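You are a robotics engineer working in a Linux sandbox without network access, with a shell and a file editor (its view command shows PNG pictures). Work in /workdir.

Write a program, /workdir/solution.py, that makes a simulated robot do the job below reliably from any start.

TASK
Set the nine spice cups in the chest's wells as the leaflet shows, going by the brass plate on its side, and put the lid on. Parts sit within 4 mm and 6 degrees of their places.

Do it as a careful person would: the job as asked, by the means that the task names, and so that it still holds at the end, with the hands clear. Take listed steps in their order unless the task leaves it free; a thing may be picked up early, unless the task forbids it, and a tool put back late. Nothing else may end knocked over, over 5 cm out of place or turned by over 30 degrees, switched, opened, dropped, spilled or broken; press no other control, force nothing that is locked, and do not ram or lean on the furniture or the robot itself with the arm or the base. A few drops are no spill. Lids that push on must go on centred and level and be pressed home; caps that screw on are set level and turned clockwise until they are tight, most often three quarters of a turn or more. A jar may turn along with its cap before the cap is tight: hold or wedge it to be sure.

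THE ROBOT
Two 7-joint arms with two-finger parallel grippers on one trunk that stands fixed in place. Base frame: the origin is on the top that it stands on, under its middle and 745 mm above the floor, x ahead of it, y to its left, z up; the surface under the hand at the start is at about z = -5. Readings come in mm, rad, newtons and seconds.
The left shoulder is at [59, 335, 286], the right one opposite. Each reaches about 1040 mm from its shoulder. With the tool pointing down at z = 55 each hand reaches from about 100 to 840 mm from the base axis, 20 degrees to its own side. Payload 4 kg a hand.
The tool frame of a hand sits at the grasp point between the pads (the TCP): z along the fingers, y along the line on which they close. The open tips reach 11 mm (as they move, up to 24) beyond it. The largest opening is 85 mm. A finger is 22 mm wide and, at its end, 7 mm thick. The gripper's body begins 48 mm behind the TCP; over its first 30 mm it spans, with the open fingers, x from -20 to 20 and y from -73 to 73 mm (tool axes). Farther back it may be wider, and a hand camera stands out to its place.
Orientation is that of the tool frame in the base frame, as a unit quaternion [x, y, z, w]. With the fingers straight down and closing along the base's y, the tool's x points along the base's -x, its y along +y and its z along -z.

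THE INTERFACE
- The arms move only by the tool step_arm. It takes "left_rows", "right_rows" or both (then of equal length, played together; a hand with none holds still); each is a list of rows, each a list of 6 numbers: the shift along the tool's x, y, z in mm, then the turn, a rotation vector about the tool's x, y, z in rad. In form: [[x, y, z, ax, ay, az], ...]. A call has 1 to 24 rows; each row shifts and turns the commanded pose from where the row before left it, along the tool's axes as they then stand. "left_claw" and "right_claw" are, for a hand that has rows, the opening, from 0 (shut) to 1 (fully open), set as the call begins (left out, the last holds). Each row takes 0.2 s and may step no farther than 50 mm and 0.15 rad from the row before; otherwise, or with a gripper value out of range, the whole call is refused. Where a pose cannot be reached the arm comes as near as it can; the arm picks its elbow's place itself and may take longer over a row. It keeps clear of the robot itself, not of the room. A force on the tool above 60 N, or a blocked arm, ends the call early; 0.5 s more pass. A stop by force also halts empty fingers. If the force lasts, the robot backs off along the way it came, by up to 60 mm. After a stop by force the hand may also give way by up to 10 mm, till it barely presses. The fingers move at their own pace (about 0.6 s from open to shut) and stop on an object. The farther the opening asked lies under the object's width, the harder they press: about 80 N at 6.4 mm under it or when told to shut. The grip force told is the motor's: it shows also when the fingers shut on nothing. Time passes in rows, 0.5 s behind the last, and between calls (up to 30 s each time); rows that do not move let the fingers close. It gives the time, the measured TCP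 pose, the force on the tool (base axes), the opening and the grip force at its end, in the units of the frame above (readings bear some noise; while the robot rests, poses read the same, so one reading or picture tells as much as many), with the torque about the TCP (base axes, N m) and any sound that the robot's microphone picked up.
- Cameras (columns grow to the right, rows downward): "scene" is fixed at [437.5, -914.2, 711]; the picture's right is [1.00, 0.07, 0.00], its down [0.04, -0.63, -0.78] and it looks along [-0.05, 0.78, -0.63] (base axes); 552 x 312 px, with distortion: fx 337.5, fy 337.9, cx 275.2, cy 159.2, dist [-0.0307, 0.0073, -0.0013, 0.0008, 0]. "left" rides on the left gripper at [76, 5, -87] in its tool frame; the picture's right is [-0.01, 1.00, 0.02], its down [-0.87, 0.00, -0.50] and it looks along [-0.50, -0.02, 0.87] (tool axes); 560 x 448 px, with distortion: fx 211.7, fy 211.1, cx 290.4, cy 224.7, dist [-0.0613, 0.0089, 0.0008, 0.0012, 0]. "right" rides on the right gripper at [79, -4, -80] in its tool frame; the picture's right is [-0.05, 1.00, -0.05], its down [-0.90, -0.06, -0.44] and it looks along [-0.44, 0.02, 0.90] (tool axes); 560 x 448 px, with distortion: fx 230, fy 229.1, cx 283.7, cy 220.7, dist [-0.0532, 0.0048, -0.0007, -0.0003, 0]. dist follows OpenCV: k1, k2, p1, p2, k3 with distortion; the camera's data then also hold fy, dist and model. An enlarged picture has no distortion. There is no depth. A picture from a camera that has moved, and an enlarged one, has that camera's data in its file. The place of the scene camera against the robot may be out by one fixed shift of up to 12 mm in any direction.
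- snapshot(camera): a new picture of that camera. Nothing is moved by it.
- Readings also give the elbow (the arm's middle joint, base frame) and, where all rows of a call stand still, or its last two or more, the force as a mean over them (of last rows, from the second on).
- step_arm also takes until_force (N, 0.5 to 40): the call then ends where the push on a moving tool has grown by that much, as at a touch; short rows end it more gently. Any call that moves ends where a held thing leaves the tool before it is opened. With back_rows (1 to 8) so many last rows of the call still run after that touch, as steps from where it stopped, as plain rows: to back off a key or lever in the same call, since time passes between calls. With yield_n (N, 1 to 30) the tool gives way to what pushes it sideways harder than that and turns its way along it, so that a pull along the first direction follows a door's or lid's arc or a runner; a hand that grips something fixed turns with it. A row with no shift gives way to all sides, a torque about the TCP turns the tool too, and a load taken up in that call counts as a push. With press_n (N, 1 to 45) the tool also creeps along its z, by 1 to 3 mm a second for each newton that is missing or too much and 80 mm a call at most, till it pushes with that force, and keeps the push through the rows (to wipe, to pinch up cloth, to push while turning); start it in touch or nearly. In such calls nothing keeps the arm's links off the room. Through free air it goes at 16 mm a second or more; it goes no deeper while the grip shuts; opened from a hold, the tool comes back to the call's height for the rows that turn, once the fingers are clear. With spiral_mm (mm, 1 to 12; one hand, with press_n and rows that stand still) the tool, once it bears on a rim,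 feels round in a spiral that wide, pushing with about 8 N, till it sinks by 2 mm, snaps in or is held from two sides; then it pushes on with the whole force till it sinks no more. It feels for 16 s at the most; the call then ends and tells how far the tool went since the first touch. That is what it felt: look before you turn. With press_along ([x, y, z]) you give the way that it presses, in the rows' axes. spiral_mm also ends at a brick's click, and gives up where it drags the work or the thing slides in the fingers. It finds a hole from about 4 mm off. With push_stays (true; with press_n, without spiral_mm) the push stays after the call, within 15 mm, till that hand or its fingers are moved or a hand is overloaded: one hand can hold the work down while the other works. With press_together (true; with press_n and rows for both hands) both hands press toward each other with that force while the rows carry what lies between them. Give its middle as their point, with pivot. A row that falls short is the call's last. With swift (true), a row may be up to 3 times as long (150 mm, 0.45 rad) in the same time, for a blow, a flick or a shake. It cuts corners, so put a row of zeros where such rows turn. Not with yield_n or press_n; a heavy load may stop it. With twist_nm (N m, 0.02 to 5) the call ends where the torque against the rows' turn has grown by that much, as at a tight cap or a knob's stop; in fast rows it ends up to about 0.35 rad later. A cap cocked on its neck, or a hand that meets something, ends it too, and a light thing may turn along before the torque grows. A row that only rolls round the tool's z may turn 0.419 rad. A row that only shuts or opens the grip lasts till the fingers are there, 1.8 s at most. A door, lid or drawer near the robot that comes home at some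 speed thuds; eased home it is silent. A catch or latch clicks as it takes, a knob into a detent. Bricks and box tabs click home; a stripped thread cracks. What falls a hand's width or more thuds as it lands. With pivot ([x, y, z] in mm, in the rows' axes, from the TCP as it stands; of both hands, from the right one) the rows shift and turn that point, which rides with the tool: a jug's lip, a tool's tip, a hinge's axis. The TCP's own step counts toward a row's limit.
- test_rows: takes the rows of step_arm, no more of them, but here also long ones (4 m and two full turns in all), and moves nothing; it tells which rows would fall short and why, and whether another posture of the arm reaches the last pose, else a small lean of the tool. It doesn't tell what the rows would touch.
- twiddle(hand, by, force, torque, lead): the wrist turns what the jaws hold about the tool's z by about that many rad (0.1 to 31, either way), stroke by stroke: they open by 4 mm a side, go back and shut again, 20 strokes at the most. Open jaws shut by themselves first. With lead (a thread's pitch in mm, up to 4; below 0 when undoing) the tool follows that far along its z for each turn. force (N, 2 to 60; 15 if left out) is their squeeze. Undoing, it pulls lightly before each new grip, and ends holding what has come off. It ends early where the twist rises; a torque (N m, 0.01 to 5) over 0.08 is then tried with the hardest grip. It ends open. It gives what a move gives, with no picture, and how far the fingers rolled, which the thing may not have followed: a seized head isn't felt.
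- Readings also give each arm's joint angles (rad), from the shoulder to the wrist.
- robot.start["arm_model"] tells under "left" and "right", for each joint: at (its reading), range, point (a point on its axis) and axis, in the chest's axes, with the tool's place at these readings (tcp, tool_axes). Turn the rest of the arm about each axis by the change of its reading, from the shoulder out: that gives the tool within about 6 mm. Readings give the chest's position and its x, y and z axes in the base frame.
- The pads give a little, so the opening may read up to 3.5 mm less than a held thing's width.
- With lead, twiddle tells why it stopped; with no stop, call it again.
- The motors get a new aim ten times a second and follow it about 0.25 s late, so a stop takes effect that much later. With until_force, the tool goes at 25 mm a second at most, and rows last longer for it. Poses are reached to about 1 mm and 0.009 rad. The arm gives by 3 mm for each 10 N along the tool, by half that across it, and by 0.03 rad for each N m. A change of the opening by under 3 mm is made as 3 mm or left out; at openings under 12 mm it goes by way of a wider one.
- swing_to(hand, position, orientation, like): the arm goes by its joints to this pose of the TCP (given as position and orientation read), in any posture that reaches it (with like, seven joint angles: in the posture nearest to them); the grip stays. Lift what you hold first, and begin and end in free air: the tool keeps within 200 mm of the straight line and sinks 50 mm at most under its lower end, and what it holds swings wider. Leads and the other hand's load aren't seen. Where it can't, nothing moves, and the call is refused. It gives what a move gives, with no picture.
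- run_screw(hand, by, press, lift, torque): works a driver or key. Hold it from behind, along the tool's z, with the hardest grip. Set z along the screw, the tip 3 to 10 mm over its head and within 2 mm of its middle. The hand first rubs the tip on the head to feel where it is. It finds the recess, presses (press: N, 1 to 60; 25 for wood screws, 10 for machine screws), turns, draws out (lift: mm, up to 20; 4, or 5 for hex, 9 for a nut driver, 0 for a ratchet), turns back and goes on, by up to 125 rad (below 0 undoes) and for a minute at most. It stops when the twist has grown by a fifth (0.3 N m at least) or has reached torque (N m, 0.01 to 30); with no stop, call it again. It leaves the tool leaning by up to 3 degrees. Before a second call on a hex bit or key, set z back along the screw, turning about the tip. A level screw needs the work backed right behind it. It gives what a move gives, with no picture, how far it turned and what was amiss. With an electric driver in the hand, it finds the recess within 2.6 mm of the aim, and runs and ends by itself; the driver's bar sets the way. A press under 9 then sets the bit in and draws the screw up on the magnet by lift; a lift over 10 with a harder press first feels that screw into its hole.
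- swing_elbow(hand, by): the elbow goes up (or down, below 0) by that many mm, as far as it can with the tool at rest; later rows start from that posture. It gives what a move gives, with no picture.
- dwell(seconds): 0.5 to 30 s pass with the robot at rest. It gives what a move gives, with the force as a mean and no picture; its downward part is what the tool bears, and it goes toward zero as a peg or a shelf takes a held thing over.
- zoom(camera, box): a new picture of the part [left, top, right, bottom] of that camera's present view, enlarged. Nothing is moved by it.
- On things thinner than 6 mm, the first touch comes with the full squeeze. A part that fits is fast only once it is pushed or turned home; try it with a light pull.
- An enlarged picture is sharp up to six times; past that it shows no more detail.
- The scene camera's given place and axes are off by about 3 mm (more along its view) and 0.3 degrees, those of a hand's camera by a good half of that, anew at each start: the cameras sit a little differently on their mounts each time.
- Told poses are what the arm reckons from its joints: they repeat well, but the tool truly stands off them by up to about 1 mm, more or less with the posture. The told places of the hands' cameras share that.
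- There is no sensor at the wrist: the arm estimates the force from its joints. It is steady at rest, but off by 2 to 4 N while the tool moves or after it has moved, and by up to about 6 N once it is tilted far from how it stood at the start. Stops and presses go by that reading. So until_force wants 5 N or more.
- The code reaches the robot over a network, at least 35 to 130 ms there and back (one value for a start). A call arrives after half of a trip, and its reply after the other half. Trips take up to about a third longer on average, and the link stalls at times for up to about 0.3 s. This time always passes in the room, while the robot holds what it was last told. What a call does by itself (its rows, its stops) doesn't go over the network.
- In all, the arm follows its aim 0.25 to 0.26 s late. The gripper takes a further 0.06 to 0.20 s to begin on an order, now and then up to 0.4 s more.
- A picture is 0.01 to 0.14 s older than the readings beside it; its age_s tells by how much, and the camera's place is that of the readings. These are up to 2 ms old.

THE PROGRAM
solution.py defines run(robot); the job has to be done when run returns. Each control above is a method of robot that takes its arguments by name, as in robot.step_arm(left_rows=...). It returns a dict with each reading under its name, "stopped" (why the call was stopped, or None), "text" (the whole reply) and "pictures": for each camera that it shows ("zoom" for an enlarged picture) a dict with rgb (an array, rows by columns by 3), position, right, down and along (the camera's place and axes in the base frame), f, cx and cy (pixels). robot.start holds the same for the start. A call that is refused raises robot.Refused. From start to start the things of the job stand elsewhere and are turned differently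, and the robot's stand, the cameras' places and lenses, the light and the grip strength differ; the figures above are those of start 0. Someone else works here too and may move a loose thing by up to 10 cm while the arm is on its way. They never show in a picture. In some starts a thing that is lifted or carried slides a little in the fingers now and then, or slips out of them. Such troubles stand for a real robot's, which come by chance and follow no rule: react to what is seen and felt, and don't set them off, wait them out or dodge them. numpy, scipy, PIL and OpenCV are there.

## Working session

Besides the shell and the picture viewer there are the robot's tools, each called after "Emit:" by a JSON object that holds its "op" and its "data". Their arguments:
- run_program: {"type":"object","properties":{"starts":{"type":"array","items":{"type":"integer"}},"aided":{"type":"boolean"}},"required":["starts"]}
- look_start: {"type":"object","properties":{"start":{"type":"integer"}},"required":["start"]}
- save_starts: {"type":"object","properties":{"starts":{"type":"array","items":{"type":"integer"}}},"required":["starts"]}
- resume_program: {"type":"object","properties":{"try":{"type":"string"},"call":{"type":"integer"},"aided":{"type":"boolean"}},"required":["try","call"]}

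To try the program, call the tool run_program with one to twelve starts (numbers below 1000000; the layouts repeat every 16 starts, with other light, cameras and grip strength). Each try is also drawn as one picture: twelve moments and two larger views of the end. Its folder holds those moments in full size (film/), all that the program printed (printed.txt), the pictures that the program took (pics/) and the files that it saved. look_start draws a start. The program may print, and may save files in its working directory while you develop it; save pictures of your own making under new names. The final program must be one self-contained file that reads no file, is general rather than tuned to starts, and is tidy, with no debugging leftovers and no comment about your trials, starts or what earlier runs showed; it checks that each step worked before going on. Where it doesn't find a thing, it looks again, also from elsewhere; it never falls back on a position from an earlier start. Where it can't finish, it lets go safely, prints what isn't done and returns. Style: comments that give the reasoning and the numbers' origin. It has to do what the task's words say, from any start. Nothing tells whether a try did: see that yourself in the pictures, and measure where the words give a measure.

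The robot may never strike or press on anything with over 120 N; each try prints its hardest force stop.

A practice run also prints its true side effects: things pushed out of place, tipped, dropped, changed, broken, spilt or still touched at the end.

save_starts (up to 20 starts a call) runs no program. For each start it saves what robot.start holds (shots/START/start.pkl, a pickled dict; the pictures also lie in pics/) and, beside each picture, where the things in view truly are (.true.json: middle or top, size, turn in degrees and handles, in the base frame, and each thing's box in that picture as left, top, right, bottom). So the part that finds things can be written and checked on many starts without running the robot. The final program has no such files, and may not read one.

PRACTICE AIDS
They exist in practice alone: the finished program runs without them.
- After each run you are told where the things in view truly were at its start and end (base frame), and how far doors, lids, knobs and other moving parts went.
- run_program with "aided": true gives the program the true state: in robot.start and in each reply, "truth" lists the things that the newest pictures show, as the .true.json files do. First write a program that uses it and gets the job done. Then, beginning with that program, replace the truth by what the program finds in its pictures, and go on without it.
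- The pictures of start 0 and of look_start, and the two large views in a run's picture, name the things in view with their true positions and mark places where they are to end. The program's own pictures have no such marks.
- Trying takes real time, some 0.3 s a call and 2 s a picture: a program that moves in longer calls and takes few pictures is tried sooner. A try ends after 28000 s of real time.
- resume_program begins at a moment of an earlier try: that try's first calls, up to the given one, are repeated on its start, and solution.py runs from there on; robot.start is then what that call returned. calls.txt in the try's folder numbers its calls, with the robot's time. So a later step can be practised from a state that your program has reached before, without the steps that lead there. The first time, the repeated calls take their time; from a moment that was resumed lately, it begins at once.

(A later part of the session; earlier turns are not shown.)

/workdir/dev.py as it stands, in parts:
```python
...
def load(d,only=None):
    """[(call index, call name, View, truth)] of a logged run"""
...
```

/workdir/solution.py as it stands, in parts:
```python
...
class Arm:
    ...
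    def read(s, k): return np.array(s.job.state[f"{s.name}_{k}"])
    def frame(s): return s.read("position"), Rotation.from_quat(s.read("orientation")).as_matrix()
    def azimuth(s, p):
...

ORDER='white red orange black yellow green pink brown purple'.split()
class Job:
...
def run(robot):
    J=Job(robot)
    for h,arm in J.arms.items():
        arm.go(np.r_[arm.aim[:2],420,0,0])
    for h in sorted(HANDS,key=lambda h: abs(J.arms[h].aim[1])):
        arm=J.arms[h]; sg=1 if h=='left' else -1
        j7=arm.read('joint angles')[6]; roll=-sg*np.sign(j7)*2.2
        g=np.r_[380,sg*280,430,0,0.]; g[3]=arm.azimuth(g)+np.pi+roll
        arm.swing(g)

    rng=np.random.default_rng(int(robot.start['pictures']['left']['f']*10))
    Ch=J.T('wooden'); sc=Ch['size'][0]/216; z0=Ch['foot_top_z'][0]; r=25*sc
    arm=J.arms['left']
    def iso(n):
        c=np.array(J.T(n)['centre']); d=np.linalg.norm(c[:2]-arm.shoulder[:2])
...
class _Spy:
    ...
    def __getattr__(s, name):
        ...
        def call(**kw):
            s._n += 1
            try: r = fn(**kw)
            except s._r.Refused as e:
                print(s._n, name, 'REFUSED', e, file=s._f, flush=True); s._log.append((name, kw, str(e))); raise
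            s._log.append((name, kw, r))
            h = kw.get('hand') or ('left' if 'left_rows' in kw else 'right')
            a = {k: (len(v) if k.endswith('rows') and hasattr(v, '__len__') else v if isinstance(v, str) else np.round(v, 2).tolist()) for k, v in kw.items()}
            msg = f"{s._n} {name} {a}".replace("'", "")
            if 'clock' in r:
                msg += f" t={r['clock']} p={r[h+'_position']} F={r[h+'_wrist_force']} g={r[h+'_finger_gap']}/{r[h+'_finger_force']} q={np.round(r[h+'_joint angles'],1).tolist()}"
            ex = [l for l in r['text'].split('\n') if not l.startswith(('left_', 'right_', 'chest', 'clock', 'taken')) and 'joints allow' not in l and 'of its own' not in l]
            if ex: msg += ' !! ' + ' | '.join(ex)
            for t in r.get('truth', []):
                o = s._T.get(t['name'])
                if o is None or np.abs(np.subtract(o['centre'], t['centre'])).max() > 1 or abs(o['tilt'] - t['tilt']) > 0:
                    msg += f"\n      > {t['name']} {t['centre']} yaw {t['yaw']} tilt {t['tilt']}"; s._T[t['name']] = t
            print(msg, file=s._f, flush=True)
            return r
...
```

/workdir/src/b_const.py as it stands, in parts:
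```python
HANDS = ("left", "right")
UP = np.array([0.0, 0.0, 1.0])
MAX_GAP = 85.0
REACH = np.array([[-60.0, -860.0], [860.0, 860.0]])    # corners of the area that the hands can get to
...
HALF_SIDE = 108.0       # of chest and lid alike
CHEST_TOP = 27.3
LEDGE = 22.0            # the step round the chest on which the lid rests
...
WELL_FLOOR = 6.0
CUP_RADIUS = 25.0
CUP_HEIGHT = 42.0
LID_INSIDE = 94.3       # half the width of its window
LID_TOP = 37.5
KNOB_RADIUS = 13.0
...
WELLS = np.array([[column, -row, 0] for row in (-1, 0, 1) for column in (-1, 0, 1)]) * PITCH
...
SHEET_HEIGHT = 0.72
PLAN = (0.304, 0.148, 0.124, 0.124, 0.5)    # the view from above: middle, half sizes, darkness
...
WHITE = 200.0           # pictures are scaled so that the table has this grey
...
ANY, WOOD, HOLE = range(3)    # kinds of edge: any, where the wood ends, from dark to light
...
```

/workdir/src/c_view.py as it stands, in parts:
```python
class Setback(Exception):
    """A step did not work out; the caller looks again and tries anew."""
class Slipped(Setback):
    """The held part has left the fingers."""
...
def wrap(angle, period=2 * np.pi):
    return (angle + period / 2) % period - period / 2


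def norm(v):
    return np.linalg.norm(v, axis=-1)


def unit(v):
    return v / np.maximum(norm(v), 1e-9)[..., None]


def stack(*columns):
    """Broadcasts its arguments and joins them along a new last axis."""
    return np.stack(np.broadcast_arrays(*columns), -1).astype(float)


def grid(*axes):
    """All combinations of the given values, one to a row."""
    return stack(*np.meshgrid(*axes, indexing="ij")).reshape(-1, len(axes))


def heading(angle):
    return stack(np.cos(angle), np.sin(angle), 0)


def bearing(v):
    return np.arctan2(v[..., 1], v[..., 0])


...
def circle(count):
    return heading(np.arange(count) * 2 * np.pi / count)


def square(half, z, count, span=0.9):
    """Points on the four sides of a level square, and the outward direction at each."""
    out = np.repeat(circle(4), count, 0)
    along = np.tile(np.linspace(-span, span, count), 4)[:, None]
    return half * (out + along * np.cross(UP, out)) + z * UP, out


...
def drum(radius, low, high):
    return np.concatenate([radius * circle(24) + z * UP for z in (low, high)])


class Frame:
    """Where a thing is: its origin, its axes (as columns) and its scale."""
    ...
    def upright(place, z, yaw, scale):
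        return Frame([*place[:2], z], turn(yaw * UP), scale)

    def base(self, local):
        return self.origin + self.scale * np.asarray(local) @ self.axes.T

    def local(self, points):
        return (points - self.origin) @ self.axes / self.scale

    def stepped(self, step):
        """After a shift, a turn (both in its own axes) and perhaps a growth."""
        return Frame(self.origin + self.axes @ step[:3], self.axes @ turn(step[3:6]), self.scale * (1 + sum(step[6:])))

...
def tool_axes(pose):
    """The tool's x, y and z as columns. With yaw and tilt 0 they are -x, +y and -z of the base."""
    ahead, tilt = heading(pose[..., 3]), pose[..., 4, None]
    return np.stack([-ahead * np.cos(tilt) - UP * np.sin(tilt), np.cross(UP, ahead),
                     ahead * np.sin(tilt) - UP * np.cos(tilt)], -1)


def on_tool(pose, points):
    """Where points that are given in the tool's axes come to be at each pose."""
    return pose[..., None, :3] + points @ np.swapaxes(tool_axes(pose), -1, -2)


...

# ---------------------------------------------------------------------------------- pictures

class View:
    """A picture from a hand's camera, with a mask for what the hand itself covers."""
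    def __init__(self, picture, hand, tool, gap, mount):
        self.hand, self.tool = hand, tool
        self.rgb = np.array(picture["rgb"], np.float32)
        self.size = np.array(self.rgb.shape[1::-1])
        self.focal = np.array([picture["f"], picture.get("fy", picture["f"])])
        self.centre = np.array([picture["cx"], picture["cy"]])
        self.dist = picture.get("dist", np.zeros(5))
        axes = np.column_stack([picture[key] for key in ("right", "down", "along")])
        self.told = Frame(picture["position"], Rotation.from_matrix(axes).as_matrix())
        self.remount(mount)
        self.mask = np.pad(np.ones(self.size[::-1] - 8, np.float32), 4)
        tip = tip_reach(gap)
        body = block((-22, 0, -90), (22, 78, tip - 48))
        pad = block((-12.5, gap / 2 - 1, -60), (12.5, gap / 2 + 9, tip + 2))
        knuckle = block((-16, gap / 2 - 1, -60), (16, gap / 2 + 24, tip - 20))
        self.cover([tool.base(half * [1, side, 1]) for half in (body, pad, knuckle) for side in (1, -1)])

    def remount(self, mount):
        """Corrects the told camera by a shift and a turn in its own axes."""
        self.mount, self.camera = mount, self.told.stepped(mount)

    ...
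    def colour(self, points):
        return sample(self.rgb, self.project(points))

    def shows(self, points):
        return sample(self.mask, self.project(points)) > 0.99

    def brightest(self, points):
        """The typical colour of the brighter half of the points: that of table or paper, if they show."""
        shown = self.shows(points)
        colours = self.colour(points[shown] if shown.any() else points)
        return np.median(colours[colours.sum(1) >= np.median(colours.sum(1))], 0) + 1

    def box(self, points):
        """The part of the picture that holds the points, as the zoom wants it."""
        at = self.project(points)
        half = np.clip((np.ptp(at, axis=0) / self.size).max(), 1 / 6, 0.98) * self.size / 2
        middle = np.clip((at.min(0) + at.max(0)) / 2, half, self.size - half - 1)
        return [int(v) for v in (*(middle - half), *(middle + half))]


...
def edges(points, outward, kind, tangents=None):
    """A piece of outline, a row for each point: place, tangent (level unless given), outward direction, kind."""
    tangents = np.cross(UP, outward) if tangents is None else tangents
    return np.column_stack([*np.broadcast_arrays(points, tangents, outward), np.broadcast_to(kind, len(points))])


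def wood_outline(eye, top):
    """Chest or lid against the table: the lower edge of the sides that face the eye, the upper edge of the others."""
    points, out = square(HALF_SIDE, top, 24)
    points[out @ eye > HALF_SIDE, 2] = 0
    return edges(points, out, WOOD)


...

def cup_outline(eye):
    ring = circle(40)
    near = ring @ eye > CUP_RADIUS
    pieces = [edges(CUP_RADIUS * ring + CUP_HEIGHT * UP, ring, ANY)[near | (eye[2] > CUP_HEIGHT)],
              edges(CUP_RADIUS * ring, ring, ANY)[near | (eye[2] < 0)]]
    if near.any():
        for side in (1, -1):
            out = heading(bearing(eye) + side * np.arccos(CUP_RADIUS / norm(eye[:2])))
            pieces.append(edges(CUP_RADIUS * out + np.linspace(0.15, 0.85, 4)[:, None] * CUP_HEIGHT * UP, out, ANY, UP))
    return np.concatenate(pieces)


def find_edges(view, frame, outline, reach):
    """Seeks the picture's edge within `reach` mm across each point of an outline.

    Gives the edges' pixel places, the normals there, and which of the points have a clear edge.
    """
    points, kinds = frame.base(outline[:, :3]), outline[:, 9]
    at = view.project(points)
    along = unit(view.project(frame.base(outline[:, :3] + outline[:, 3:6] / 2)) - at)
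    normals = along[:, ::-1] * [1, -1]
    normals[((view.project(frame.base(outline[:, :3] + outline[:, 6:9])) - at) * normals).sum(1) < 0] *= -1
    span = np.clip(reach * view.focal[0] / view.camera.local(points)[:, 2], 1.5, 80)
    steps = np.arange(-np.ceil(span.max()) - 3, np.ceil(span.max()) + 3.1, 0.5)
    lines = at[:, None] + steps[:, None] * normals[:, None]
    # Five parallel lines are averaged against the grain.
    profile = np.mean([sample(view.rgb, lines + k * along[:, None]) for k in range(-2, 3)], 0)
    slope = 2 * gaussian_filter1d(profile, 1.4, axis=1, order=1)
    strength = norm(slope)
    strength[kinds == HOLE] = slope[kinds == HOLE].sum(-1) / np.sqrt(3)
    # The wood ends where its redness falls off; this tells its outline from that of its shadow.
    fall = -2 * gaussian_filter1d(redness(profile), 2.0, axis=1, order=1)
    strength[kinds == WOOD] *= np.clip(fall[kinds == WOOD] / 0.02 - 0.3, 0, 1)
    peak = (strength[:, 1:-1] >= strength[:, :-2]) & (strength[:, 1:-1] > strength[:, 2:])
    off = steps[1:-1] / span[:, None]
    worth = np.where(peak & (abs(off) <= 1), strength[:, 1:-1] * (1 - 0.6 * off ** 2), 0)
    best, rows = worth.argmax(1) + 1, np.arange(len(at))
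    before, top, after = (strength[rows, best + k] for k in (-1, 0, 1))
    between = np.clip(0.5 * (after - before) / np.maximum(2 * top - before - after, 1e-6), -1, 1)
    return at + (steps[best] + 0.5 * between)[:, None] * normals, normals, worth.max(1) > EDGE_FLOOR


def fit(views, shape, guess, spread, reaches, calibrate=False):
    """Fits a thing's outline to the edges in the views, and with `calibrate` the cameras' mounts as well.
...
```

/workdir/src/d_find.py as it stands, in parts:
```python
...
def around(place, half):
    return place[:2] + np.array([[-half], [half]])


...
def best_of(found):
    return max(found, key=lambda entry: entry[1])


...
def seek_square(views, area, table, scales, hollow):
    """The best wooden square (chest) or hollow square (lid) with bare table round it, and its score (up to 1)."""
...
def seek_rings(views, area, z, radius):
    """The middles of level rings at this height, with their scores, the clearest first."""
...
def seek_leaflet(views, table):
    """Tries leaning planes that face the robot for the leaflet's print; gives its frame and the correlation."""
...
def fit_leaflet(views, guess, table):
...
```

```bash
cd /workdir && python3 - <<'E'
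s=open('/workdir/src/c_view.py').read()
a=s.index('def cup_outline'); b=s.index('def find_edges')
s=s[:a]+'''def cup_outline(eye):
    ring = circle(40)
    near = ring @ eye > CUP_RADIUS
    # On the near side the rim's inner edge stands out against the spice; the wall is 0.7 mm thick.
    rim = (CUP_RADIUS - 0.7 * near[:, None]) * ring + CUP_HEIGHT * UP
    pieces = [edges(rim, ring, ANY)[near | (eye[2] > CUP_HEIGHT)], edges(CUP_RADIUS * ring, ring, ANY)[near | (eye[2] < 0)]]
    if eye[2] > CUP_HEIGHT:
        spice = (CUP_RADIUS - 0.7) * ring + CUP_FILL * UP
        at_mouth = spice + (eye - spice) * (CUP_HEIGHT - CUP_FILL) / (eye[2] - CUP_FILL)
        pieces.append(edges(spice, ring, ANY)[norm(at_mouth[:, :2]) < CUP_RADIUS - 2])
    for side in (1, -1) if near.any() else ():
        out = heading(bearing(eye) + side * np.arccos(CUP_RADIUS / norm(eye[:2])))
        pieces.append(edges(CUP_RADIUS * out + np.linspace(0.15, 0.85, 4)[:, None] * CUP_HEIGHT * UP, out, ANY, UP))
    return np.concatenate(pieces)


def full_chest_outline(eye):
    """The nine cups' rims, which is what shows of the filled chest through the lid's glass."""
    ring = circle(24)
    return np.concatenate([edges(well + (WELL_FLOOR + CUP_HEIGHT) * UP + (CUP_RADIUS - 0.4) * ring, ring, ANY)
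                           for well in WELLS])


'''+s[b:]
open('/workdir/src/c_view.py','w').write(s)
s=open('/workdir/src/b_const.py').read()
s=s.replace("CUP_HEIGHT = 42.0\n","CUP_HEIGHT = 42.0\nCUP_FILL = 26.0         # where the spice meets the wall\n")
s+='''
# The hand as balls (middle in the tool's axes, radius): fingers and what they hold, then body, camera and wrist.
FINGERS = np.array([[0, 42, -10, 16], [0, -42, -10, 16], [0, 0, 20, 27]], float)
WRIST = np.array([[0, 50, -62, 23], [0, -50, -62, 23], [0, 0, -100, 42], [85, 0, -98, 32], [50, 30, -160, 32],
                  [50, -30, -160, 32], [0, 0, -170, 50], [0, 0, -240, 52], [0, 0, -310, 60]], float)
MAST = ((0, 0, 55, 150), (-30, 0, 25, 900))    # the robot's middle column and its pole: x, y, radius, height
YAWS = np.radians(np.arange(0, 360, 7.5))
# A lean lets the hand reach nearer and farther. It is limited by the camera on one side, the pads on the other.
TILTS = np.radians([0, -10, 10, -20, 20, -28, -36])
# Places to look round from (bearing and distance from the shoulder, roll, tilt), well above the 290 mm of the leaflet.
LOOKOUT_HEIGHT = 430.0
LOOKOUTS = ((-0.17, 325, 2.2, 0), (-0.17, 325, 0, -0.3), (-0.17, 325, -2.2, 0), (0.35, 290, -1.3, -0.3),
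            (0.35, 290, 1.3, -0.3), (-0.35, 370, 1.0, -0.4))
HEADROOM = 18.0         # between a carried part and the cups under it
TOUCH = 7.0             # a push that is surely more than the 4 N by which the force reading wanders
'''
open('/workdir/src/b_const.py','w').write(s)
E
cat >> src/d_find.py <<'E'


# ---------------------------------------------------------------------------------- colours

def brassiness(views, chest):
    """For each quarter turn of the chest, how much yellower the middle of its -y side is than the rest of that side."""
    def yellow(rgb):
        return np.log(rgb + 8) @ [-1, 2, -1]

    scores = np.zeros((4, len(views)))
    for quarter, (column, view) in itertools.product(range(4), enumerate(views)):
        side = chest.stepped([0, 0, 0, 0, 0, quarter * np.pi / 2])
        # The plate is some 40 mm long. Its upper edge shows from above, its face only from outside.
        facing = side.local(view.camera.origin)[1] < -HALF_SIDE - 40
        for y, z in [(1 - HALF_SIDE, LEDGE)] + [(-HALF_SIDE, LEDGE * 0.7)] * int(facing):
            strips = [side.base(stack(x, y, z)) for x in (np.arange(-16, 17), np.r_[-60:-28, 28:60])]
            if all(view.shows(strip).all() for strip in strips):
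                plate, wood = (yellow(view.colour(strip).mean(0)) for strip in strips)
                scores[quarter, column] = max(scores[quarter, column], plate - wood)
    return np.sort(scores)[:, -2:].mean(1)


def spice_colour(view, cup):
    """The colour of what shows through the middle of a cup's mouth, against the table round it."""
    spice = view.brightest(cup.base(np.concatenate([r * circle(20) for r in (4, 8, 12)]) + (CUP_FILL + 7) * UP))
    table = view.brightest(cup.base(np.concatenate([r * circle(40) for r in (42, 50)])))
    return spice / table


def plan_colours(view, sheet):
    """The nine colours in the leaflet's view from above, against the paper, and how well that drawing was found."""
    u, v, half = PLAN[:3]
    guess = Frame(sheet.base([u, v, 0]), sheet.axes, sheet.scale * half / HALF_SIDE)
    plan, share = fit([view], lambda eye: wood_outline(eye, 0), guess, [8, 8, 0, 0.02, 0.02, 0.04, 0.05], (10, 4, 2))
    paper = view.brightest(plan.base(square(HALF_SIDE + 12, 0, 10)[0]))
    # The lid's knob is drawn over the middle cup, so the colours are taken from a ring outside it.
    spots = view.colour(plan.base(WELLS[:, None] + (KNOB_RADIUS + CUP_RADIUS) / 2 * circle(24)))
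    return np.median(spots, 1) / paper, share


def shades(colours):
    """Colours as lightness, red against green and yellow against blue; lightness counts less, for the shadows."""
    return np.log(np.add(colours, 0.08)) @ np.array([[0.2, 0.2, 0.2], [1, -1, 0], [0.4, 0.4, -0.8]]).T


def pair_colours(drawn, real):
    """For each drawn colour the index of the real one. Print is paler, so each set is taken against its own spread."""
    drawn, real = ((each - each.mean(0)) / each.std(0) for each in (shades(drawn), shades(real)))
    return linear_sum_assignment(norm(drawn[:, None] - real) ** 2)[1]
E
cat > src/e_arm.py <<'E'


# ---------------------------------------------------------------------------------- the arms

class Arm:
    """One arm and its camera: what it can reach, and moves that are checked against the readings."""

    def __init__(self, robot, name, readings):
        self.robot, self.name, self.readings = robot, name, readings
        self.side = 1 if name == "left" else -1
        model = robot.start["arm_model"][name]
        joints = np.vstack([model["point"], model["tcp"]]) + robot.start["chest position"]
        self.shoulder = np.r_[joints[0, :2], joints[1, 2]]
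        self.upper, self.fore, self.hand = norm(np.diff(joints[1::2], axis=0))
        self.eye = self.tool.local(robot.start["pictures"][name]["position"])
        self.mount = np.zeros(6)
        self.rest = None       # the pose in which it waits while the other arm works
        self.holding = False
        self.load = FINGERS    # balls round the fingers and what they hold

    def read(self, key):
        return np.array(self.readings[f"{self.name}_{key}"])

    @property
    def tool(self):
        return Frame(self.read("position"), Rotation.from_quat(self.read("orientation")).as_matrix())

    @property
    def pose(self):
        tool = self.tool
        return self.unwound(np.r_[tool.origin, tool.yaw, np.arctan2(-tool.axes[2, 0], -tool.axes[2, 2])])

    def to_wrist(self, pose):
        return pose[..., :3] - self.hand * tool_axes(pose)[..., 2] - self.shoulder

    def unwound(self, pose):
        """The same pose, with the yaw that needs no full turn of the last joint."""
        roll = pose[..., 3] - bearing(self.to_wrist(pose)) - np.pi
        return pose + stack(0, 0, 0, wrap(roll) - roll, 0)

    def polar(self, outward, distance, z, roll, tilt):
        """A pose by its bearing (toward the arm's own side) and distance from the shoulder."""
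        way = self.side * outward
        return stack(self.shoulder[0] + distance * np.cos(way), self.shoulder[1] + distance * np.sin(way), z,
                     way + np.pi + roll, tilt)

    def posture(self, pose):
        """With the elbow up: its bend, the wrist's bend, the last joint's roll and the elbow's place."""
        wrist = self.to_wrist(pose)
        way, far = bearing(wrist), norm(wrist)
        bend = np.arccos(np.clip((far ** 2 - self.upper ** 2 - self.fore ** 2) / (2 * self.upper * self.fore), -1, 1))
        rise = np.arcsin(wrist[..., 2] / far) + np.arctan2(self.fore * np.sin(bend), self.upper + self.fore * np.cos(bend))
        elbow = self.upper * (np.cos(rise)[..., None] * heading(way) + np.sin(rise)[..., None] * UP)
        flex = np.arccos(np.clip((unit(wrist - elbow) * tool_axes(pose)[..., 2]).sum(-1), -1, 1))
        return bend, flex, pose[..., 3] - way - np.pi, self.shoulder + elbow

    def slack(self, pose):
        """The least margin to a straight elbow and to the joints' stops (2.53, 2.04 and 3.05 in the arm's model)."""
        bend, flex, roll, _ = self.posture(pose)
        return np.min([2.49 - bend, (bend - 0.3) / 2, 2.0 - flex, (2.8 - abs(roll)) / 2], axis=0)

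    def balls(self, pose):
        """Middles and radii of balls round the forearm, the wrist and hand, and the load."""
        own = np.concatenate([WRIST, self.load])
        elbow, wrist = self.posture(pose)[3], self.shoulder + self.to_wrist(pose)
        forearm = np.linspace(elbow, wrist, 4, endpoint=False, axis=-2)
        return np.concatenate([forearm, on_tool(pose, own[:, :3])], -2), np.r_[[60] * 4, own[:, 3]]

    def send(self, control, **arguments):
        """Makes a call that moves the arm. Tells whether it ended at a touch that it was asked to feel for."""
        try:
            reply = control(**arguments)
        except self.robot.Refused as refusal:
            raise Setback(f"the {self.name} arm refused a move: {refusal}") from refusal
        self.readings.update(reply)
        if self.holding and ("left the tool" in reply["text"] or self.read("finger_force") < 2):
            self.holding, self.load = False, FINGERS
            raise Slipped("it slipped out of the fingers")
        touched = "until_force" in arguments and "as was asked" in (reply["stopped"] or "")
        if not touched and (reply["stopped"] or "out of reach" in reply["text"]):
            raise Setback(f"the {self.name} arm stopped short: {reply['stopped'] or 'out of reach'}")
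        return touched

    def step(self, rows, **options):
        return self.send(self.robot.step_arm, **{f"{self.name}_rows": np.array(rows, float).tolist()}, **options)

    def play(self, frames, **options):
        """Steps the tool through the frames. Each call starts from the measured place, so errors don't add up."""
        for first in range(0, len(frames), 24):
            way = [self.tool, *frames[first:first + 24]]
            rows = [np.r_[a.local(b.origin), Rotation.from_matrix(a.axes.T @ b.axes).as_rotvec()]
                    for a, b in zip(way, way[1:])]
            if self.step(rows, **options):
                return True
        return False

    def move(self, stops, pace):
        """Goes through the poses by straight lines, at most `pace` mm a row."""
        poses = [self.pose]
        for stop in stops:
            change = stop - poses[-1]
            rows = int(max(norm(change[:3]) / pace, norm(change[3:]) / 0.125)) + 1
            poses.extend(np.linspace(poses[-1], stop, rows + 1)[1:])
        self.play([Frame(pose[:3], tool_axes(pose)) for pose in poses[1:]])

    def glide(self, goal, pace=20, **options):
        """Goes straight to a nearby frame. Tells whether a touch stopped it."""
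        tool = self.tool
        change = np.r_[tool.local(goal.origin), Rotation.from_matrix(tool.axes.T @ goal.axes).as_rotvec()]
        rows = int(max(norm(change[:3]) / pace, norm(change[3:]) / 0.08)) + 1
        return self.play([tool.stepped(change * (row + 1) / rows) for row in range(rows)], **options)

    def rise(self, by, pace=20, **options):
        return self.glide(Frame(self.tool.origin + by * UP, self.tool.axes), pace, **options)

    def settle(self, goal, within, **options):
        """Glides to the frame and makes up for what is missing, since a move lands only to about 1 mm."""
        for _ in range(4):
            if self.glide(goal, **options):
                raise Setback("something was in the way")
            if norm(self.tool.origin - goal.origin) < within and abs(self.tool.axes - goal.axes).max() < within / 100:
                return

    def swing(self, pose):
        """Goes to the pose by the joints, into the elbow-up posture that all plans assume."""
        bend, flex, roll, elbow = self.posture(pose)
        way, upper = bearing(self.to_wrist(pose)), elbow - self.shoulder
        like = [-self.side * way, np.arctan2(upper @ heading(way), upper[2]), 0, bend, 0, flex, -self.side * roll]
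        self.send(self.robot.swing_to, hand=self.name, position=pose[:3].tolist(), like=np.array(like).tolist(),
                  orientation=Rotation.from_matrix(tool_axes(pose)).as_quat().tolist())

    def lift_elbow(self):
        """The elbow sags sideways over long moves, which eats into the last joint's range."""
        if norm(self.read("elbow") - self.posture(self.pose)[3]) > 45:
            self.send(self.robot.swing_elbow, hand=self.name, by=80)

    def jaws(self, gap):
        self.step(np.zeros((1, 6)), **{f"{self.name}_claw": float(np.clip(gap / MAX_GAP, 0, 1))})

    def grasp(self, width, squeeze):
        self.jaws(width - squeeze)
        if self.read("finger_force") < 5 or abs(self.read("finger_gap") - width) > 4.5:
            self.jaws(width + 14)
            raise Setback("the fingers did not close on it")
        self.holding = True

    def release(self, gap):
        self.holding, self.load = False, FINGERS
        self.jaws(gap)

    def view(self, reply, camera):
        return View(reply["pictures"][camera], self.name, self.tool, self.read("finger_gap"), self.mount)

    def snapshot(self):
        """A picture without exposure and colour cast: most of what lies before the robot is the grey table."""
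        view = self.view(self.robot.snapshot(camera=self.name), self.name)
        view.rgb *= WHITE / view.brightest(grid(np.arange(120, 560, 15), np.arange(-560, 660, 15), [0]))
        return view

    def zoom(self, wide, points):
        """An enlargement round the points, with the colours of the wide view just taken."""
        left, top, right, bottom = box = wide.box(points)
        view = self.view(self.robot.zoom(camera=self.name, box=box), "zoom")
        view.rgb *= wide.rgb[top:bottom, left:right].mean((0, 1)) / view.rgb.mean((0, 1))
        return view
E
cat > src/f_bench.py <<'E'


# ---------------------------------------------------------------------------------- getting about

class Cup:
    def __init__(self, frame, colour):
        self.frame, self.colour = frame, colour
        self.well = None    # its place in the chest's frame
        self.seated = False

    @property
    def rim(self):
        return self.frame.base(CUP_HEIGHT * UP)


class Bench:
    """What is known of the table and the things on it, and how the arms get about among them."""

    def __init__(self, robot):
        readings = dict(robot.start)
        self.arms = [Arm(robot, name, readings) for name in HANDS]
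        self.table, self.scale = -5.0, 1.0    # as the task tells it, until both are measured on the chest
        self.chest = self.lid = self.sheet = None
        self.cups = []

    def other(self, arm):
        return self.arms[arm is self.arms[0]]

    def room(self, arm, poses):
        """The arm's clearance from the leaflet and the robot, and that of its wrist over the cups."""
        middles, radii = arm.balls(poses)
        other = self.other(arm)
        posts = [*MAST, (*arm.shoulder[:2], 55, 350), (*other.shoulder[:2], 60, 750)]
        gaps = [np.hypot(np.maximum(norm(middles[..., :2] - [x, y]) - radius, 0), np.maximum(middles[..., 2] - top, 0))
                for x, y, radius, top in posts]
        gaps += [norm(middles - middle) - radius
                 for middle, radius in zip(*other.balls(other.pose if other.rest is None else other.rest))]
        if self.sheet:
            # All that is behind the leaflet's face counts as solid, for its stand.
            outside = self.sheet.local(middles) - np.clip(self.sheet.local(middles), [-0.5, 0, -1], [0.5, SHEET_HEIGHT, 0])
            gaps.append(self.sheet.scale * norm(outside))
        gaps.append(middles[..., 2] - self.table - CUP_HEIGHT * self.scale)
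        gaps[-1][..., -len(arm.load):] = np.inf
        return (np.min(gaps, 0) - radii).min(-1)

    def beyond(self, arm, poses):
        """How far the hand ventures where a wall may be: past the leaflet's top, or 100 mm outside all that stands here."""
        if not self.sheet:
            return np.zeros(poses.shape[:-1])
        corners = square(HALF_SIDE, 0, 2, 1)[0]
        known = [*(each.shoulder for each in self.arms), *(cup.rim for cup in self.cups), *self.chest.base(corners),
                 *self.lid.base(corners), *self.sheet.base(grid([-0.5, 0.5], [0], [0]))]
        fence = ConvexHull(np.array(known)[:, :2]).equations - [0, 0, 100]
        away = unit(self.sheet.axes[:2, 1])
        fence = np.vstack([fence, [*away, -away @ self.sheet.base([0, SHEET_HEIGHT, 0])[:2]]])
        over = on_tool(poses, WRIST[:, :3])[..., :2] @ fence[:, :2].T + fence[:, 2] + WRIST[:, 3:]
        return np.maximum(over.max((-1, -2)), 0)

    def strain(self, arm, poses, margin=3):
        """A cost for being near the joints' stops or near things; infinite where a pose will not do."""
        slack, room = arm.slack(poses), self.room(arm, poses)
        cost = 10 * np.maximum(0.25 - slack, 0) + 40 / np.maximum(room, 1) + self.beyond(arm, poses) / 15
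        return np.where((slack > 0) & (room > margin), cost, np.inf)

    def route(self, arm, start, goal):
        """The stops of the shortest way, straight or by one detour, that keeps 30 mm clear or as clear as its ends."""
        ends = np.array([start, goal])
        least_room, least_slack = min(30, *self.room(arm, ends) - 1), min(0.05, *arm.slack(ends) - 0.01)
        farthest = self.beyond(arm, ends).max() + 10

        def faults(way):
            return (np.maximum(least_room - self.room(arm, way), 0) + 400 * np.maximum(least_slack - arm.slack(way), 0)
                    + np.maximum(self.beyond(arm, way) - farthest, 0) / 4).max(-1)

        if faults(np.linspace(start, goal, 30)) == 0:
            return [goal]
        aside = np.arange(-280, 281, 56)
        detours = grid(aside, aside, (0, 60, 150), (0, 0.5, 1))
        vias = start + detours[:, 3:] * (goal - start)
        vias[:, :3] = np.r_[ends[:, :2].mean(0), ends[:, 2].max()] + detours[:, :3]
        fault = np.maximum(*(faults(np.linspace(end, vias, 14, axis=1)) for end in ends))
        best = np.argmin(50 * fault + norm(vias[:, None, :3] - ends[:, :3]).sum(1) + detours[:, 2])
        if fault[best] > max(least_room / 2, 5):
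            raise Setback(f"there is no clear way for the {arm.name} arm")
        return [vias[best], goal]

    def travel(self, arm, goal):
        """Takes the hand to a pose above the things, once the other arm is out of the way."""
        other = self.other(arm)
        if other.rest is not None and norm(other.pose - other.rest) > 15:
            other.move(self.route(other, other.pose, other.rest), 40)
        arm.move(self.route(arm, arm.pose, goal), 24 if arm.holding else 40)
        arm.lift_elbow()
        if norm(arm.pose - goal) > 20:
            raise Setback(f"the {arm.name} hand did not arrive")

    def choose_rests(self):
        """Gives each arm a place to wait, folded up and away from the chest, and takes it there."""
        for arm in self.arms:
            poses = arm.polar(*grid(np.radians(np.arange(-30, 81, 10)), (290, 340), (200, 300), (-1.5, 0, 1.5), [0]).T)
            cost = (self.strain(arm, poses, 20) + np.maximum(450 - norm(poses[:, :2] - self.chest.origin[:2]), 0) / 50
                    + 0.1 * abs(poses[:, 3] - arm.pose[3]))
            self.travel(arm, poses[cost.argmin()])
            arm.rest = poses[cost.argmin()]

    def look(self, arms, target, distance, tilt=-0.2, yaw=None):
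        """Brings the best placed of the arms to see the target, as near to the wished pose as it can: arm and view."""
        # 12 degrees in from the tool's z lies halfway between the picture's upper edge and the fingers.
        sight = np.array([-np.sin(0.21), 0, np.cos(0.21)])
        yaws, tilts, stretch = grid(YAWS[::2], np.arange(-0.8, 0.71, 0.15), (1, 1.2, 1.45)).T
        axes = tool_axes(stack(0, 0, 0, yaws, tilts))
        places = target - distance * stretch[:, None] * (axes @ sight)
        options = []
        for arm in arms:
            poses = arm.unwound(np.column_stack([places - axes @ arm.eye, yaws, tilts]))
            turned = 0.2 * abs(poses[:, 3] - arm.pose[3]) if yaw is None else 1.5 * wrap(yaws - yaw) ** 2
            cost = self.strain(arm, poses, 25) + 8 * (tilts - tilt) ** 2 + turned + 3 * (stretch - 1)
            cost[poses[:, 2] < self.table + 115] = np.inf    # the fingertips stay over the lid's knob, even on the chest
            options.append((cost.min() + norm(poses[cost.argmin(), :3] - arm.tool.origin) / 400, arm, poses[cost.argmin()]))
        cost, arm, pose = min(options, key=lambda option: option[0])
        if np.isinf(cost):
            raise Setback("no camera can get a view of it")
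        self.travel(arm, pose)
        return arm, arm.snapshot()
E
cat > src/g_survey.py <<'E'


# ---------------------------------------------------------------------------------- finding the things

class Survey(Bench):
    """Finds the things, and finds them again."""

    def __init__(self, robot):
        super().__init__(robot)
        self.overviews, self.lookouts = [], list(LOOKOUTS)
        # The last joints start near one of their stops; the first lookout is on that same side.
        self.senses = [-arm.side * np.sign(arm.read("joint angles")[6]) for arm in self.arms]

    def look_round(self, sought):
        """Adds a picture from each hand at its next lookout."""
        if not self.lookouts:
            raise Setback(f"{sought} could not be found")
        outward, distance, roll, tilt = self.lookouts.pop(0)
        for arm, sense in sorted(zip(self.arms, self.senses), key=lambda pair: abs(pair[0].tool.origin[1])):
            pose = arm.polar(outward, distance, LOOKOUT_HEIGHT, sense * roll, tilt)
            if self.overviews:
                self.travel(arm, pose)
                self.overviews.append(arm.snapshot())
            else:
                arm.swing(pose)
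        self.overviews = self.overviews or [arm.snapshot() for arm in self.arms]

    def find_large_things(self):
        for arm in self.arms:
            arm.rise(LOOKOUT_HEIGHT - arm.tool.origin[2], 40)
        self.look_round("")
        while not self.sheet:
            self.look_round("the chest, its lid or the leaflet")
            (chest, chest_score), (lid, lid_score) = (
                seek_square(self.overviews, REACH, self.table, (0.92, 1, 1.08), hollow) for hollow in (False, True))
            sheet, sheet_score = seek_leaflet(self.overviews, self.table)
            note('coarse', chest_score, lid_score, sheet_score)
            if chest_score > 0.55 and lid_score > 0.35 and sheet_score > 0.55:
                self.chest, self.lid, self.sheet = chest, lid, sheet

    def measure_chest(self):
        """Measures the chest, the table's height and the cameras' mounts together, and finds the brass plate.

        A mount's error turns and leans with the hand while the chest stays, so each hand looks at it from three sides.
        """
        views = []
        for attempt in range(2):
            for arm in self.arms:
                onward, middle = -np.sign(arm.posture(arm.pose)[2] + 1e-3), bearing(self.chest.origin - arm.shoulder) + np.pi
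                for distance, tilt, roll in ((330, 0.2, -2.0), (260, -0.55, 0), (250, 0.1, 2.0)):
                    _, wide = self.look([arm], self.chest.base(CHEST_TOP * UP), distance, tilt,
                                        middle + onward * roll * (1 - attempt / 2))
                    views.append(arm.zoom(wide, self.chest.base(square(HALF_SIDE + 8, LEDGE, 2, 1)[0])))
            views = views[-6:]
            guess, _ = seek_square(views, around(self.chest.origin, 160), self.table, np.arange(0.88, 1.13, 0.04), False)
            chest, _ = best_of(fit(views, chest_outline, guess.stepped([0] * 6 + [growth]), [5, 5, 5, 0, 0, 0.05, 0.04], (8, 4))
                               for growth in (-0.04, 0, 0.04))
            chest, share = fit(views, chest_outline, chest, [5, 5, 5, 0, 0, 0.05, 0.04], (6, 3, 1.5, 1), calibrate=True)
            brass = brassiness(views, chest)
            note('chest', share, brass, views[0].mount, views[-1].mount)
            if share > 0.7 and brass.max() > 0.05 + 2 * np.sort(brass)[-2]:
                break
            self.chest = guess
        else:
            raise Setback("the chest's wells and brass plate could not be made out")
        self.chest = chest.stepped([0, 0, 0, 0, 0, brass.argmax() * np.pi / 2])
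        self.table, self.scale = chest.origin[2], chest.scale
        for arm, view in zip(self.arms, views[::3]):
            arm.mount = view.mount
        for view in self.overviews:
            view.remount(self.arms[HANDS.index(view.hand)].mount)
        self.sheet, _ = fit_leaflet(self.overviews, self.sheet, self.table)

    def read_leaflet(self):
        """The colours that the leaflet shows for the nine wells."""
        u, v, half = PLAN[:3]
        corners = self.sheet.base(square(1.3 * half, 0, 2, 1)[0] + [u, v, 0])
        for distance, tilt in ((300, 0.3), (260, -0.2), (340, -0.6)):
            arm, wide = self.look(self.arms, corners.mean(0), distance, tilt, bearing(self.sheet.axes[:, 1]) + np.pi * (tilt < 0))
            colours, share = plan_colours(arm.zoom(wide, corners), self.sheet)
            note('plan', share)
            if share > 0.8 and wide.shows(corners).all():
                return colours
        raise Setback("the leaflet could not be read")

    def rims(self, views, area):
        """Where the views show rings like the rim of a cup on the open table, the clearest first, with their scores."""
        rims, scores = seek_rings(views, area, self.table + CUP_HEIGHT * self.scale, (CUP_RADIUS - 0.4) * self.scale)
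        free = np.all([abs(thing.local(rims)[:, :2]).max(1) > HALF_SIDE for thing in (self.chest, self.lid)], 0)
        for x, y, *_ in (MAST[0], *(arm.shoulder for arm in self.arms)):
            free &= norm(rims[:, :2] - [x, y]) > 65
        return rims[free], scores[free]

    def fit_standing_cup(self, view, rim):
        """The spice's far edge may pass for the rim's, so the fit also starts a little farther from the camera."""
        away = unit((rim - view.camera.origin) * [1, 1, 0])
        return best_of(fit([view], cup_outline, Frame.upright(rim + shift * away, self.table, 0, self.scale),
                           [4, 4, 0.7, 0, 0, 0, 0], (3, 1.5)) for shift in (0, 5))

    def inspect(self, arm, wide, rim):
        """The cup whose rim seems to be here, if an enlargement bears that out."""
        view = arm.zoom(wide, rim + self.scale * drum(55, -CUP_HEIGHT, -20))
        frame, share = self.fit_standing_cup(view, rim)
        note('inspect', rim, share)
        return Cup(frame, spice_colour(view, frame)) if share > 0.6 else None

    def find_cups(self):
        tried = [np.full(3, np.inf)]
        while True:
            rims = [rim for rim in self.rims(self.overviews, REACH)[0] if norm(np.array(tried) - rim).min() > 15]
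            rims = rims[:len(WELLS) - len(self.cups)]
            while rims:
                # The wall hides the spice unless the cup is seen steeply; one view serves those within 30 degrees.
                first = max(rims, key=lambda rim: rim[1])
                group = [rim for rim in rims if norm(rim - first) < 230]
                arm, wide = self.look(self.arms, (np.min(group, 0) + np.max(group, 0)) / 2, 330)
                steep = [rim is first or (wide.shows(rim + 50 * circle(8)).all()
                                          and unit(wide.camera.origin - rim)[2] > np.cos(np.radians(30))) for rim in rims]
                for rim in itertools.compress(rims, steep):
                    tried.append(rim)
                    self.cups += filter(None, [self.inspect(arm, wide, rim)])
                rims = [rim for rim, done in zip(rims, steep) if not done]
            if len(self.cups) == len(WELLS):
                return
            self.look_round(f"{len(WELLS) - len(self.cups)} of the cups")

    def survey(self):
        self.find_large_things()
        self.choose_rests()
        self.measure_chest()
        plan = self.read_leaflet()
        self.find_cups()
        self.cups = [self.cups[index] for index in pair_colours(plan, [cup.colour for cup in self.cups])]
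        for cup, well in zip(self.cups, WELLS):
            cup.well = well + WELL_FLOOR * UP
        self.plan = plan
E
cat > src/run_survey.py <<'E'

def run(robot):
    J=Survey(robot)
    try: J.survey()
    finally: compare(J)
E
cat > src/logger.py <<'E'

_ORDER='white red orange black yellow green pink brown purple'.split()
def _key(n): return 'lid' if 'lid' in n else 'chest' if 'wooden' in n else n.split()[0]
class _Spy:
    def __init__(s, robot):
        s._r = robot; s.start = robot.start; s.Refused = robot.Refused; s._n = 0; s._f = open('log.txt', 'w'); s._log = [('start', {}, robot.start)]
        s._T = {_key(t['name']): t for t in robot.start.get('truth', [])}; s._now=dict(s._T); s._keep={}
    def note(s, *a):
        def f(x):
            if isinstance(x,Frame): return f"[{np.round(x.origin,1).tolist()} yaw {np.degrees(x.yaw):.1f} lean {np.degrees(x.lean):.1f}]"
            return x if isinstance(x,str) or x is None else np.round(np.array(x,float),3).tolist()
        print('#', *map(f,a), file=s._f, flush=True)
    def __getattr__(s, name):
        fn = getattr(s._r, name)
        def call(**kw):
            s._n += 1
            try: r = fn(**kw)
            except s._r.Refused as e:
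                print(s._n, name, 'REFUSED', e, file=s._f, flush=True); s._log.append((name, kw, str(e))); raise
            s._log.append((name, kw, r))
            h = kw.get('hand') or ('left' if 'left_rows' in kw else 'right')
            a = {k: (len(v) if k.endswith('rows') and hasattr(v, '__len__') else v if isinstance(v, (str,bool)) else np.round(v, 2).tolist()) for k, v in kw.items() if k not in ('like','orientation','position')}
            msg = f"{s._n} {name} {a}".replace("'", "")
            if 'clock' in r:
                msg += f" t={r['clock']} p={r[h+'_position']} F={r[h+'_wrist_force']} g={r[h+'_finger_gap']}/{r[h+'_finger_force']} q={np.round(r[h+'_joint angles'],1).tolist()}".replace(', ',',')
            ex = [l for l in r['text'].split('\n') if not l.startswith(('left_', 'right_', 'chest', 'clock', 'taken')) and 'joints allow' not in l and 'of its own' not in l]
            if ex: msg += ' !! ' + ' | '.join(ex)[:200]
            for t in r.get('truth', []):
                k=_key(t['name']); o = s._T.get(k); s._now[k]=t
                if o is None or np.abs(np.subtract(o['centre'], t['centre'])).max() > 1 or abs(o['tilt'] - t['tilt']) > 0:
                    msg += f"\n      > {k} {t['centre']} yaw {t['yaw']} tilt {t['tilt']}"; s._T[k] = t
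            print(msg, file=s._f, flush=True)
            return {k:v for k,v in r.items() if k!='truth'}
        return call

def compare(J):
    T=_spy._now
    _spy._keep.update(mounts={a.name:a.mount for a in J.arms},table=J.table,scale=J.scale,plan=getattr(J,'plan',None),cups=[(c.frame.origin,c.colour) for c in J.cups],
        **{k:(f.origin,f.axes,f.scale) for k,f in (('chest',J.chest),('lid',J.lid),('sheet',J.sheet)) if f})
    if not T or not J.chest: return
    e=[J.cups[k].frame.origin[:2]-T[n]['centre'][:2] for k,n in enumerate(_ORDER[:len(J.cups)])]
    msg=f"survey t={J.arms[0].readings['clock']} chest {np.round(J.chest.origin-np.r_[T['chest']['centre'][:2],T['chest']['foot_top_z'][0]],1)} yaw {wrap(np.degrees(J.chest.yaw)-T['chest']['yaw'],360):.1f} cups {np.round(norm(np.array(e)),1) if e else None}"
    print(msg); note(msg)

_run = run
def run(robot):
    import pickle
    spy = globals()['_spy'] = _Spy(robot)
    globals()['note'] = spy.note
    try: _run(spy)
    finally:
        for n,kw,r in spy._log:
            if isinstance(r,dict):
                for p in r.get('pictures',{}).values(): p.pop('rgb',None)
        pickle.dump(spy._log, open('log.pkl', 'wb')); pickle.dump(spy._keep, open('keep.pkl','wb'))
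E
cat src/[a-z]_*.py src/run_survey.py src/logger.py > solution.py; python3 -c "import solution"; df -h /workdir | tail -1; du -sh runs
```

```text
/dev/vda        252G  2.1G   80G   3% /
637M	runs
```

Emit:
{"op": "run_program", "data": {"starts": [10,11], "aided": true}}

```text
start 10: the program crashed; ended at 30 s after 14 calls; force stops 0; side effects: none; picture: runs/008_start10/film.png
truly, at the start (base frame, mm): wooden spice chest middle [360.0, -91.0, 14.0], turned -89.0 degrees; yellow turmeric cup middle [570.0, 168.0, 21.0], turned 131.0 degrees; red chilli powder cup middle [273.0, 206.0, 21.0], turned 172.0 degrees; black mustard seed cup middle [447.0, 80.0, 21.0], turned -149.0 degrees; brown cumin cup middle [120.0, 66.0, 21.0], turned 18.0 degrees; white urad dal cup middle [308.0, 71.0, 21.0], turned -156.0 degrees; green cardamom cup middle [322.0, 299.0, 21.0], turned -113.0 degrees; orange masoor dal cup middle [414.0, 332.0, 21.0], turned 54.0 degrees; pink rock salt cup middle [57.0, 201.0, 21.0], turned -20.0 degrees; purple dried kokum cup middle [416.0, 215.0, 21.0], turned -70.0 degrees; spice chest lid middle [340.0, -399.0, 29.0], turned 143.0 degrees; leaflet middle [646.0, -150.0, 136.0], turned -88.0 degrees
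truly, at the end (base frame, mm): wooden spice chest middle [360.0, -91.0, 14.0], turned -89.0 degrees; yellow turmeric cup middle [570.0, 168.0, 21.0], turned 131.0 degrees; red chilli powder cup middle [273.0, 206.0, 21.0], turned 172.0 degrees; black mustard seed cup middle [447.0, 80.0, 21.0], turned -149.0 degrees; brown cumin cup middle [120.0, 66.0, 21.0], turned 18.0 degrees; white urad dal cup middle [308.0, 71.0, 21.0], turned -156.0 degrees; green cardamom cup middle [322.0, 299.0, 21.0], turned -113.0 degrees; orange masoor dal cup middle [414.0, 332.0, 21.0], turned 54.0 degrees; pink rock salt cup middle [57.0, 201.0, 21.0], turned -20.0 degrees; purple dried kokum cup middle [416.0, 215.0, 21.0], turned -70.0 degrees; spice chest lid middle [340.0, -399.0, 29.0], turned 143.0 degrees; leaflet middle [646.0, -150.0, 136.0], turned -88.0 degrees
survey t=30.0 chest [ 4.  3. -5.] yaw 89.0 cups None
Traceback (most recent call last):
  File "solution.py", line 1037, in run
    try: _run(spy)
         ~~~~^^^^^
  File "solution.py", line 986, in run
    try: J.survey()
         ~~~~~~~~^^
  File "solution.py", line 976, in survey
    self.measure_chest()
    ~~~~~~~~~~~~~~~~~~^^
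  File "solution.py", line 897, in measure_chest
    _, wide = self.look([arm], self.chest.base(CHEST_TOP * UP), distance, tilt,
              ~~~~~~~~~^^^^^^^^^^^^^^^^^^^^^^^^^^^^^^^^^^^^^^^^^^^^^^^^^^^^^^^^
  File "solution.py", line 845, in look
    self.travel(arm, pose)
    ~~~~~~~~~~~^^^^^^^^^^^
  File "solution.py", line 815, in travel
    arm.lift_elbow()
    ~~~~~~~~~~~~~~^^
  File "solution.py", line 692, in lift_elbow
    self.send(self.robot.swing_elbow, hand=self.name, by=80)
    ~~~~~~~~~^^^^^^^^^^^^^^^^^^^^^^^^^^^^^^^^^^^^^^^^^^^^^^^
  File "solution.py", line 638, in send
    raise Setback(f"the {self.name} arm stopped short: {reply['stopped'] or 'out of reach'}")
<run_path>.Setback: the left arm stopped short: out of reach

start 11: the program crashed; ended at 48 s after 24 calls; force stops 0; side effects: none; picture: runs/008_start11/film.png
truly, at the start (base frame, mm): wooden spice chest middle [339.0, 172.0, 10.0], turned 65.0 degrees; yellow turmeric cup middle [710.0, 523.0, 16.0], turned 170.0 degrees; red chilli powder cup middle [545.0, 516.0, 16.0], turned -76.0 degrees; black mustard seed cup middle [276.0, 561.0, 16.0], turned -155.0 degrees; brown cumin cup middle [441.0, 487.0, 16.0], turned 48.0 degrees; white urad dal cup middle [418.0, 375.0, 16.0], turned 47.0 degrees; green cardamom cup middle [419.0, 611.0, 16.0], turned 3.0 degrees; orange masoor dal cup middle [300.0, 389.0, 16.0], turned -147.0 degrees; pink rock salt cup middle [510.0, 344.0, 16.0], turned -91.0 degrees; purple dried kokum cup middle [338.0, 534.0, 16.0], turned -137.0 degrees; spice chest lid middle [246.0, -133.0, 24.0], turned 50.0 degrees; leaflet middle [570.0, 43.0, 139.0], turned -105.0 degrees
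truly, at the end (base frame, mm): wooden spice chest middle [339.0, 172.0, 10.0], turned 65.0 degrees; yellow turmeric cup middle [710.0, 523.0, 16.0], turned 170.0 degrees; red chilli powder cup middle [545.0, 516.0, 16.0], turned -76.0 degrees; black mustard seed cup middle [276.0, 561.0, 16.0], turned -155.0 degrees; brown cumin cup middle [441.0, 487.0, 16.0], turned 48.0 degrees; white urad dal cup middle [418.0, 375.0, 16.0], turned 47.0 degrees; green cardamom cup middle [419.0, 611.0, 16.0], turned 3.0 degrees; orange masoor dal cup middle [300.0, 389.0, 16.0], turned -147.0 degrees; pink rock salt cup middle [510.0, 344.0, 16.0], turned -91.0 degrees; purple dried kokum cup middle [338.0, 534.0, 16.0], turned -137.0 degrees; spice chest lid middle [246.0, -133.0, 24.0], turned 50.0 degrees; leaflet middle [570.0, 43.0, 139.0], turned -105.0 degrees
survey t=48.0 chest [ 1.  0. -2.] yaw 1.0 cups None
Traceback (most recent call last):
  File "solution.py", line 1037, in run
    try: _run(spy)
         ~~~~^^^^^
  File "solution.py", line 986, in run
    try: J.survey()
         ~~~~~~~~^^
  File "solution.py", line 976, in survey
    self.measure_chest()
    ~~~~~~~~~~~~~~~~~~^^
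  File "solution.py", line 897, in measure_chest
    _, wide = self.look([arm], self.chest.base(CHEST_TOP * UP), distance, tilt,
              ~~~~~~~~~^^^^^^^^^^^^^^^^^^^^^^^^^^^^^^^^^^^^^^^^^^^^^^^^^^^^^^^^
  File "solution.py", line 845, in look
    self.travel(arm, pose)
    ~~~~~~~~~~~^^^^^^^^^^^
  File "solution.py", line 815, in travel
    arm.lift_elbow()
    ~~~~~~~~~~~~~~^^
  File "solution.py", line 692, in lift_elbow
    self.send(self.robot.swing_elbow, hand=self.name, by=80)
    ~~~~~~~~~^^^^^^^^^^^^^^^^^^^^^^^^^^^^^^^^^^^^^^^^^^^^^^^
  File "solution.py", line 638, in send
    raise Setback(f"the {self.name} arm stopped short: {reply['stopped'] or 'out of reach'}")
<run_path>.Setback: the right arm stopped short: out of reach
```

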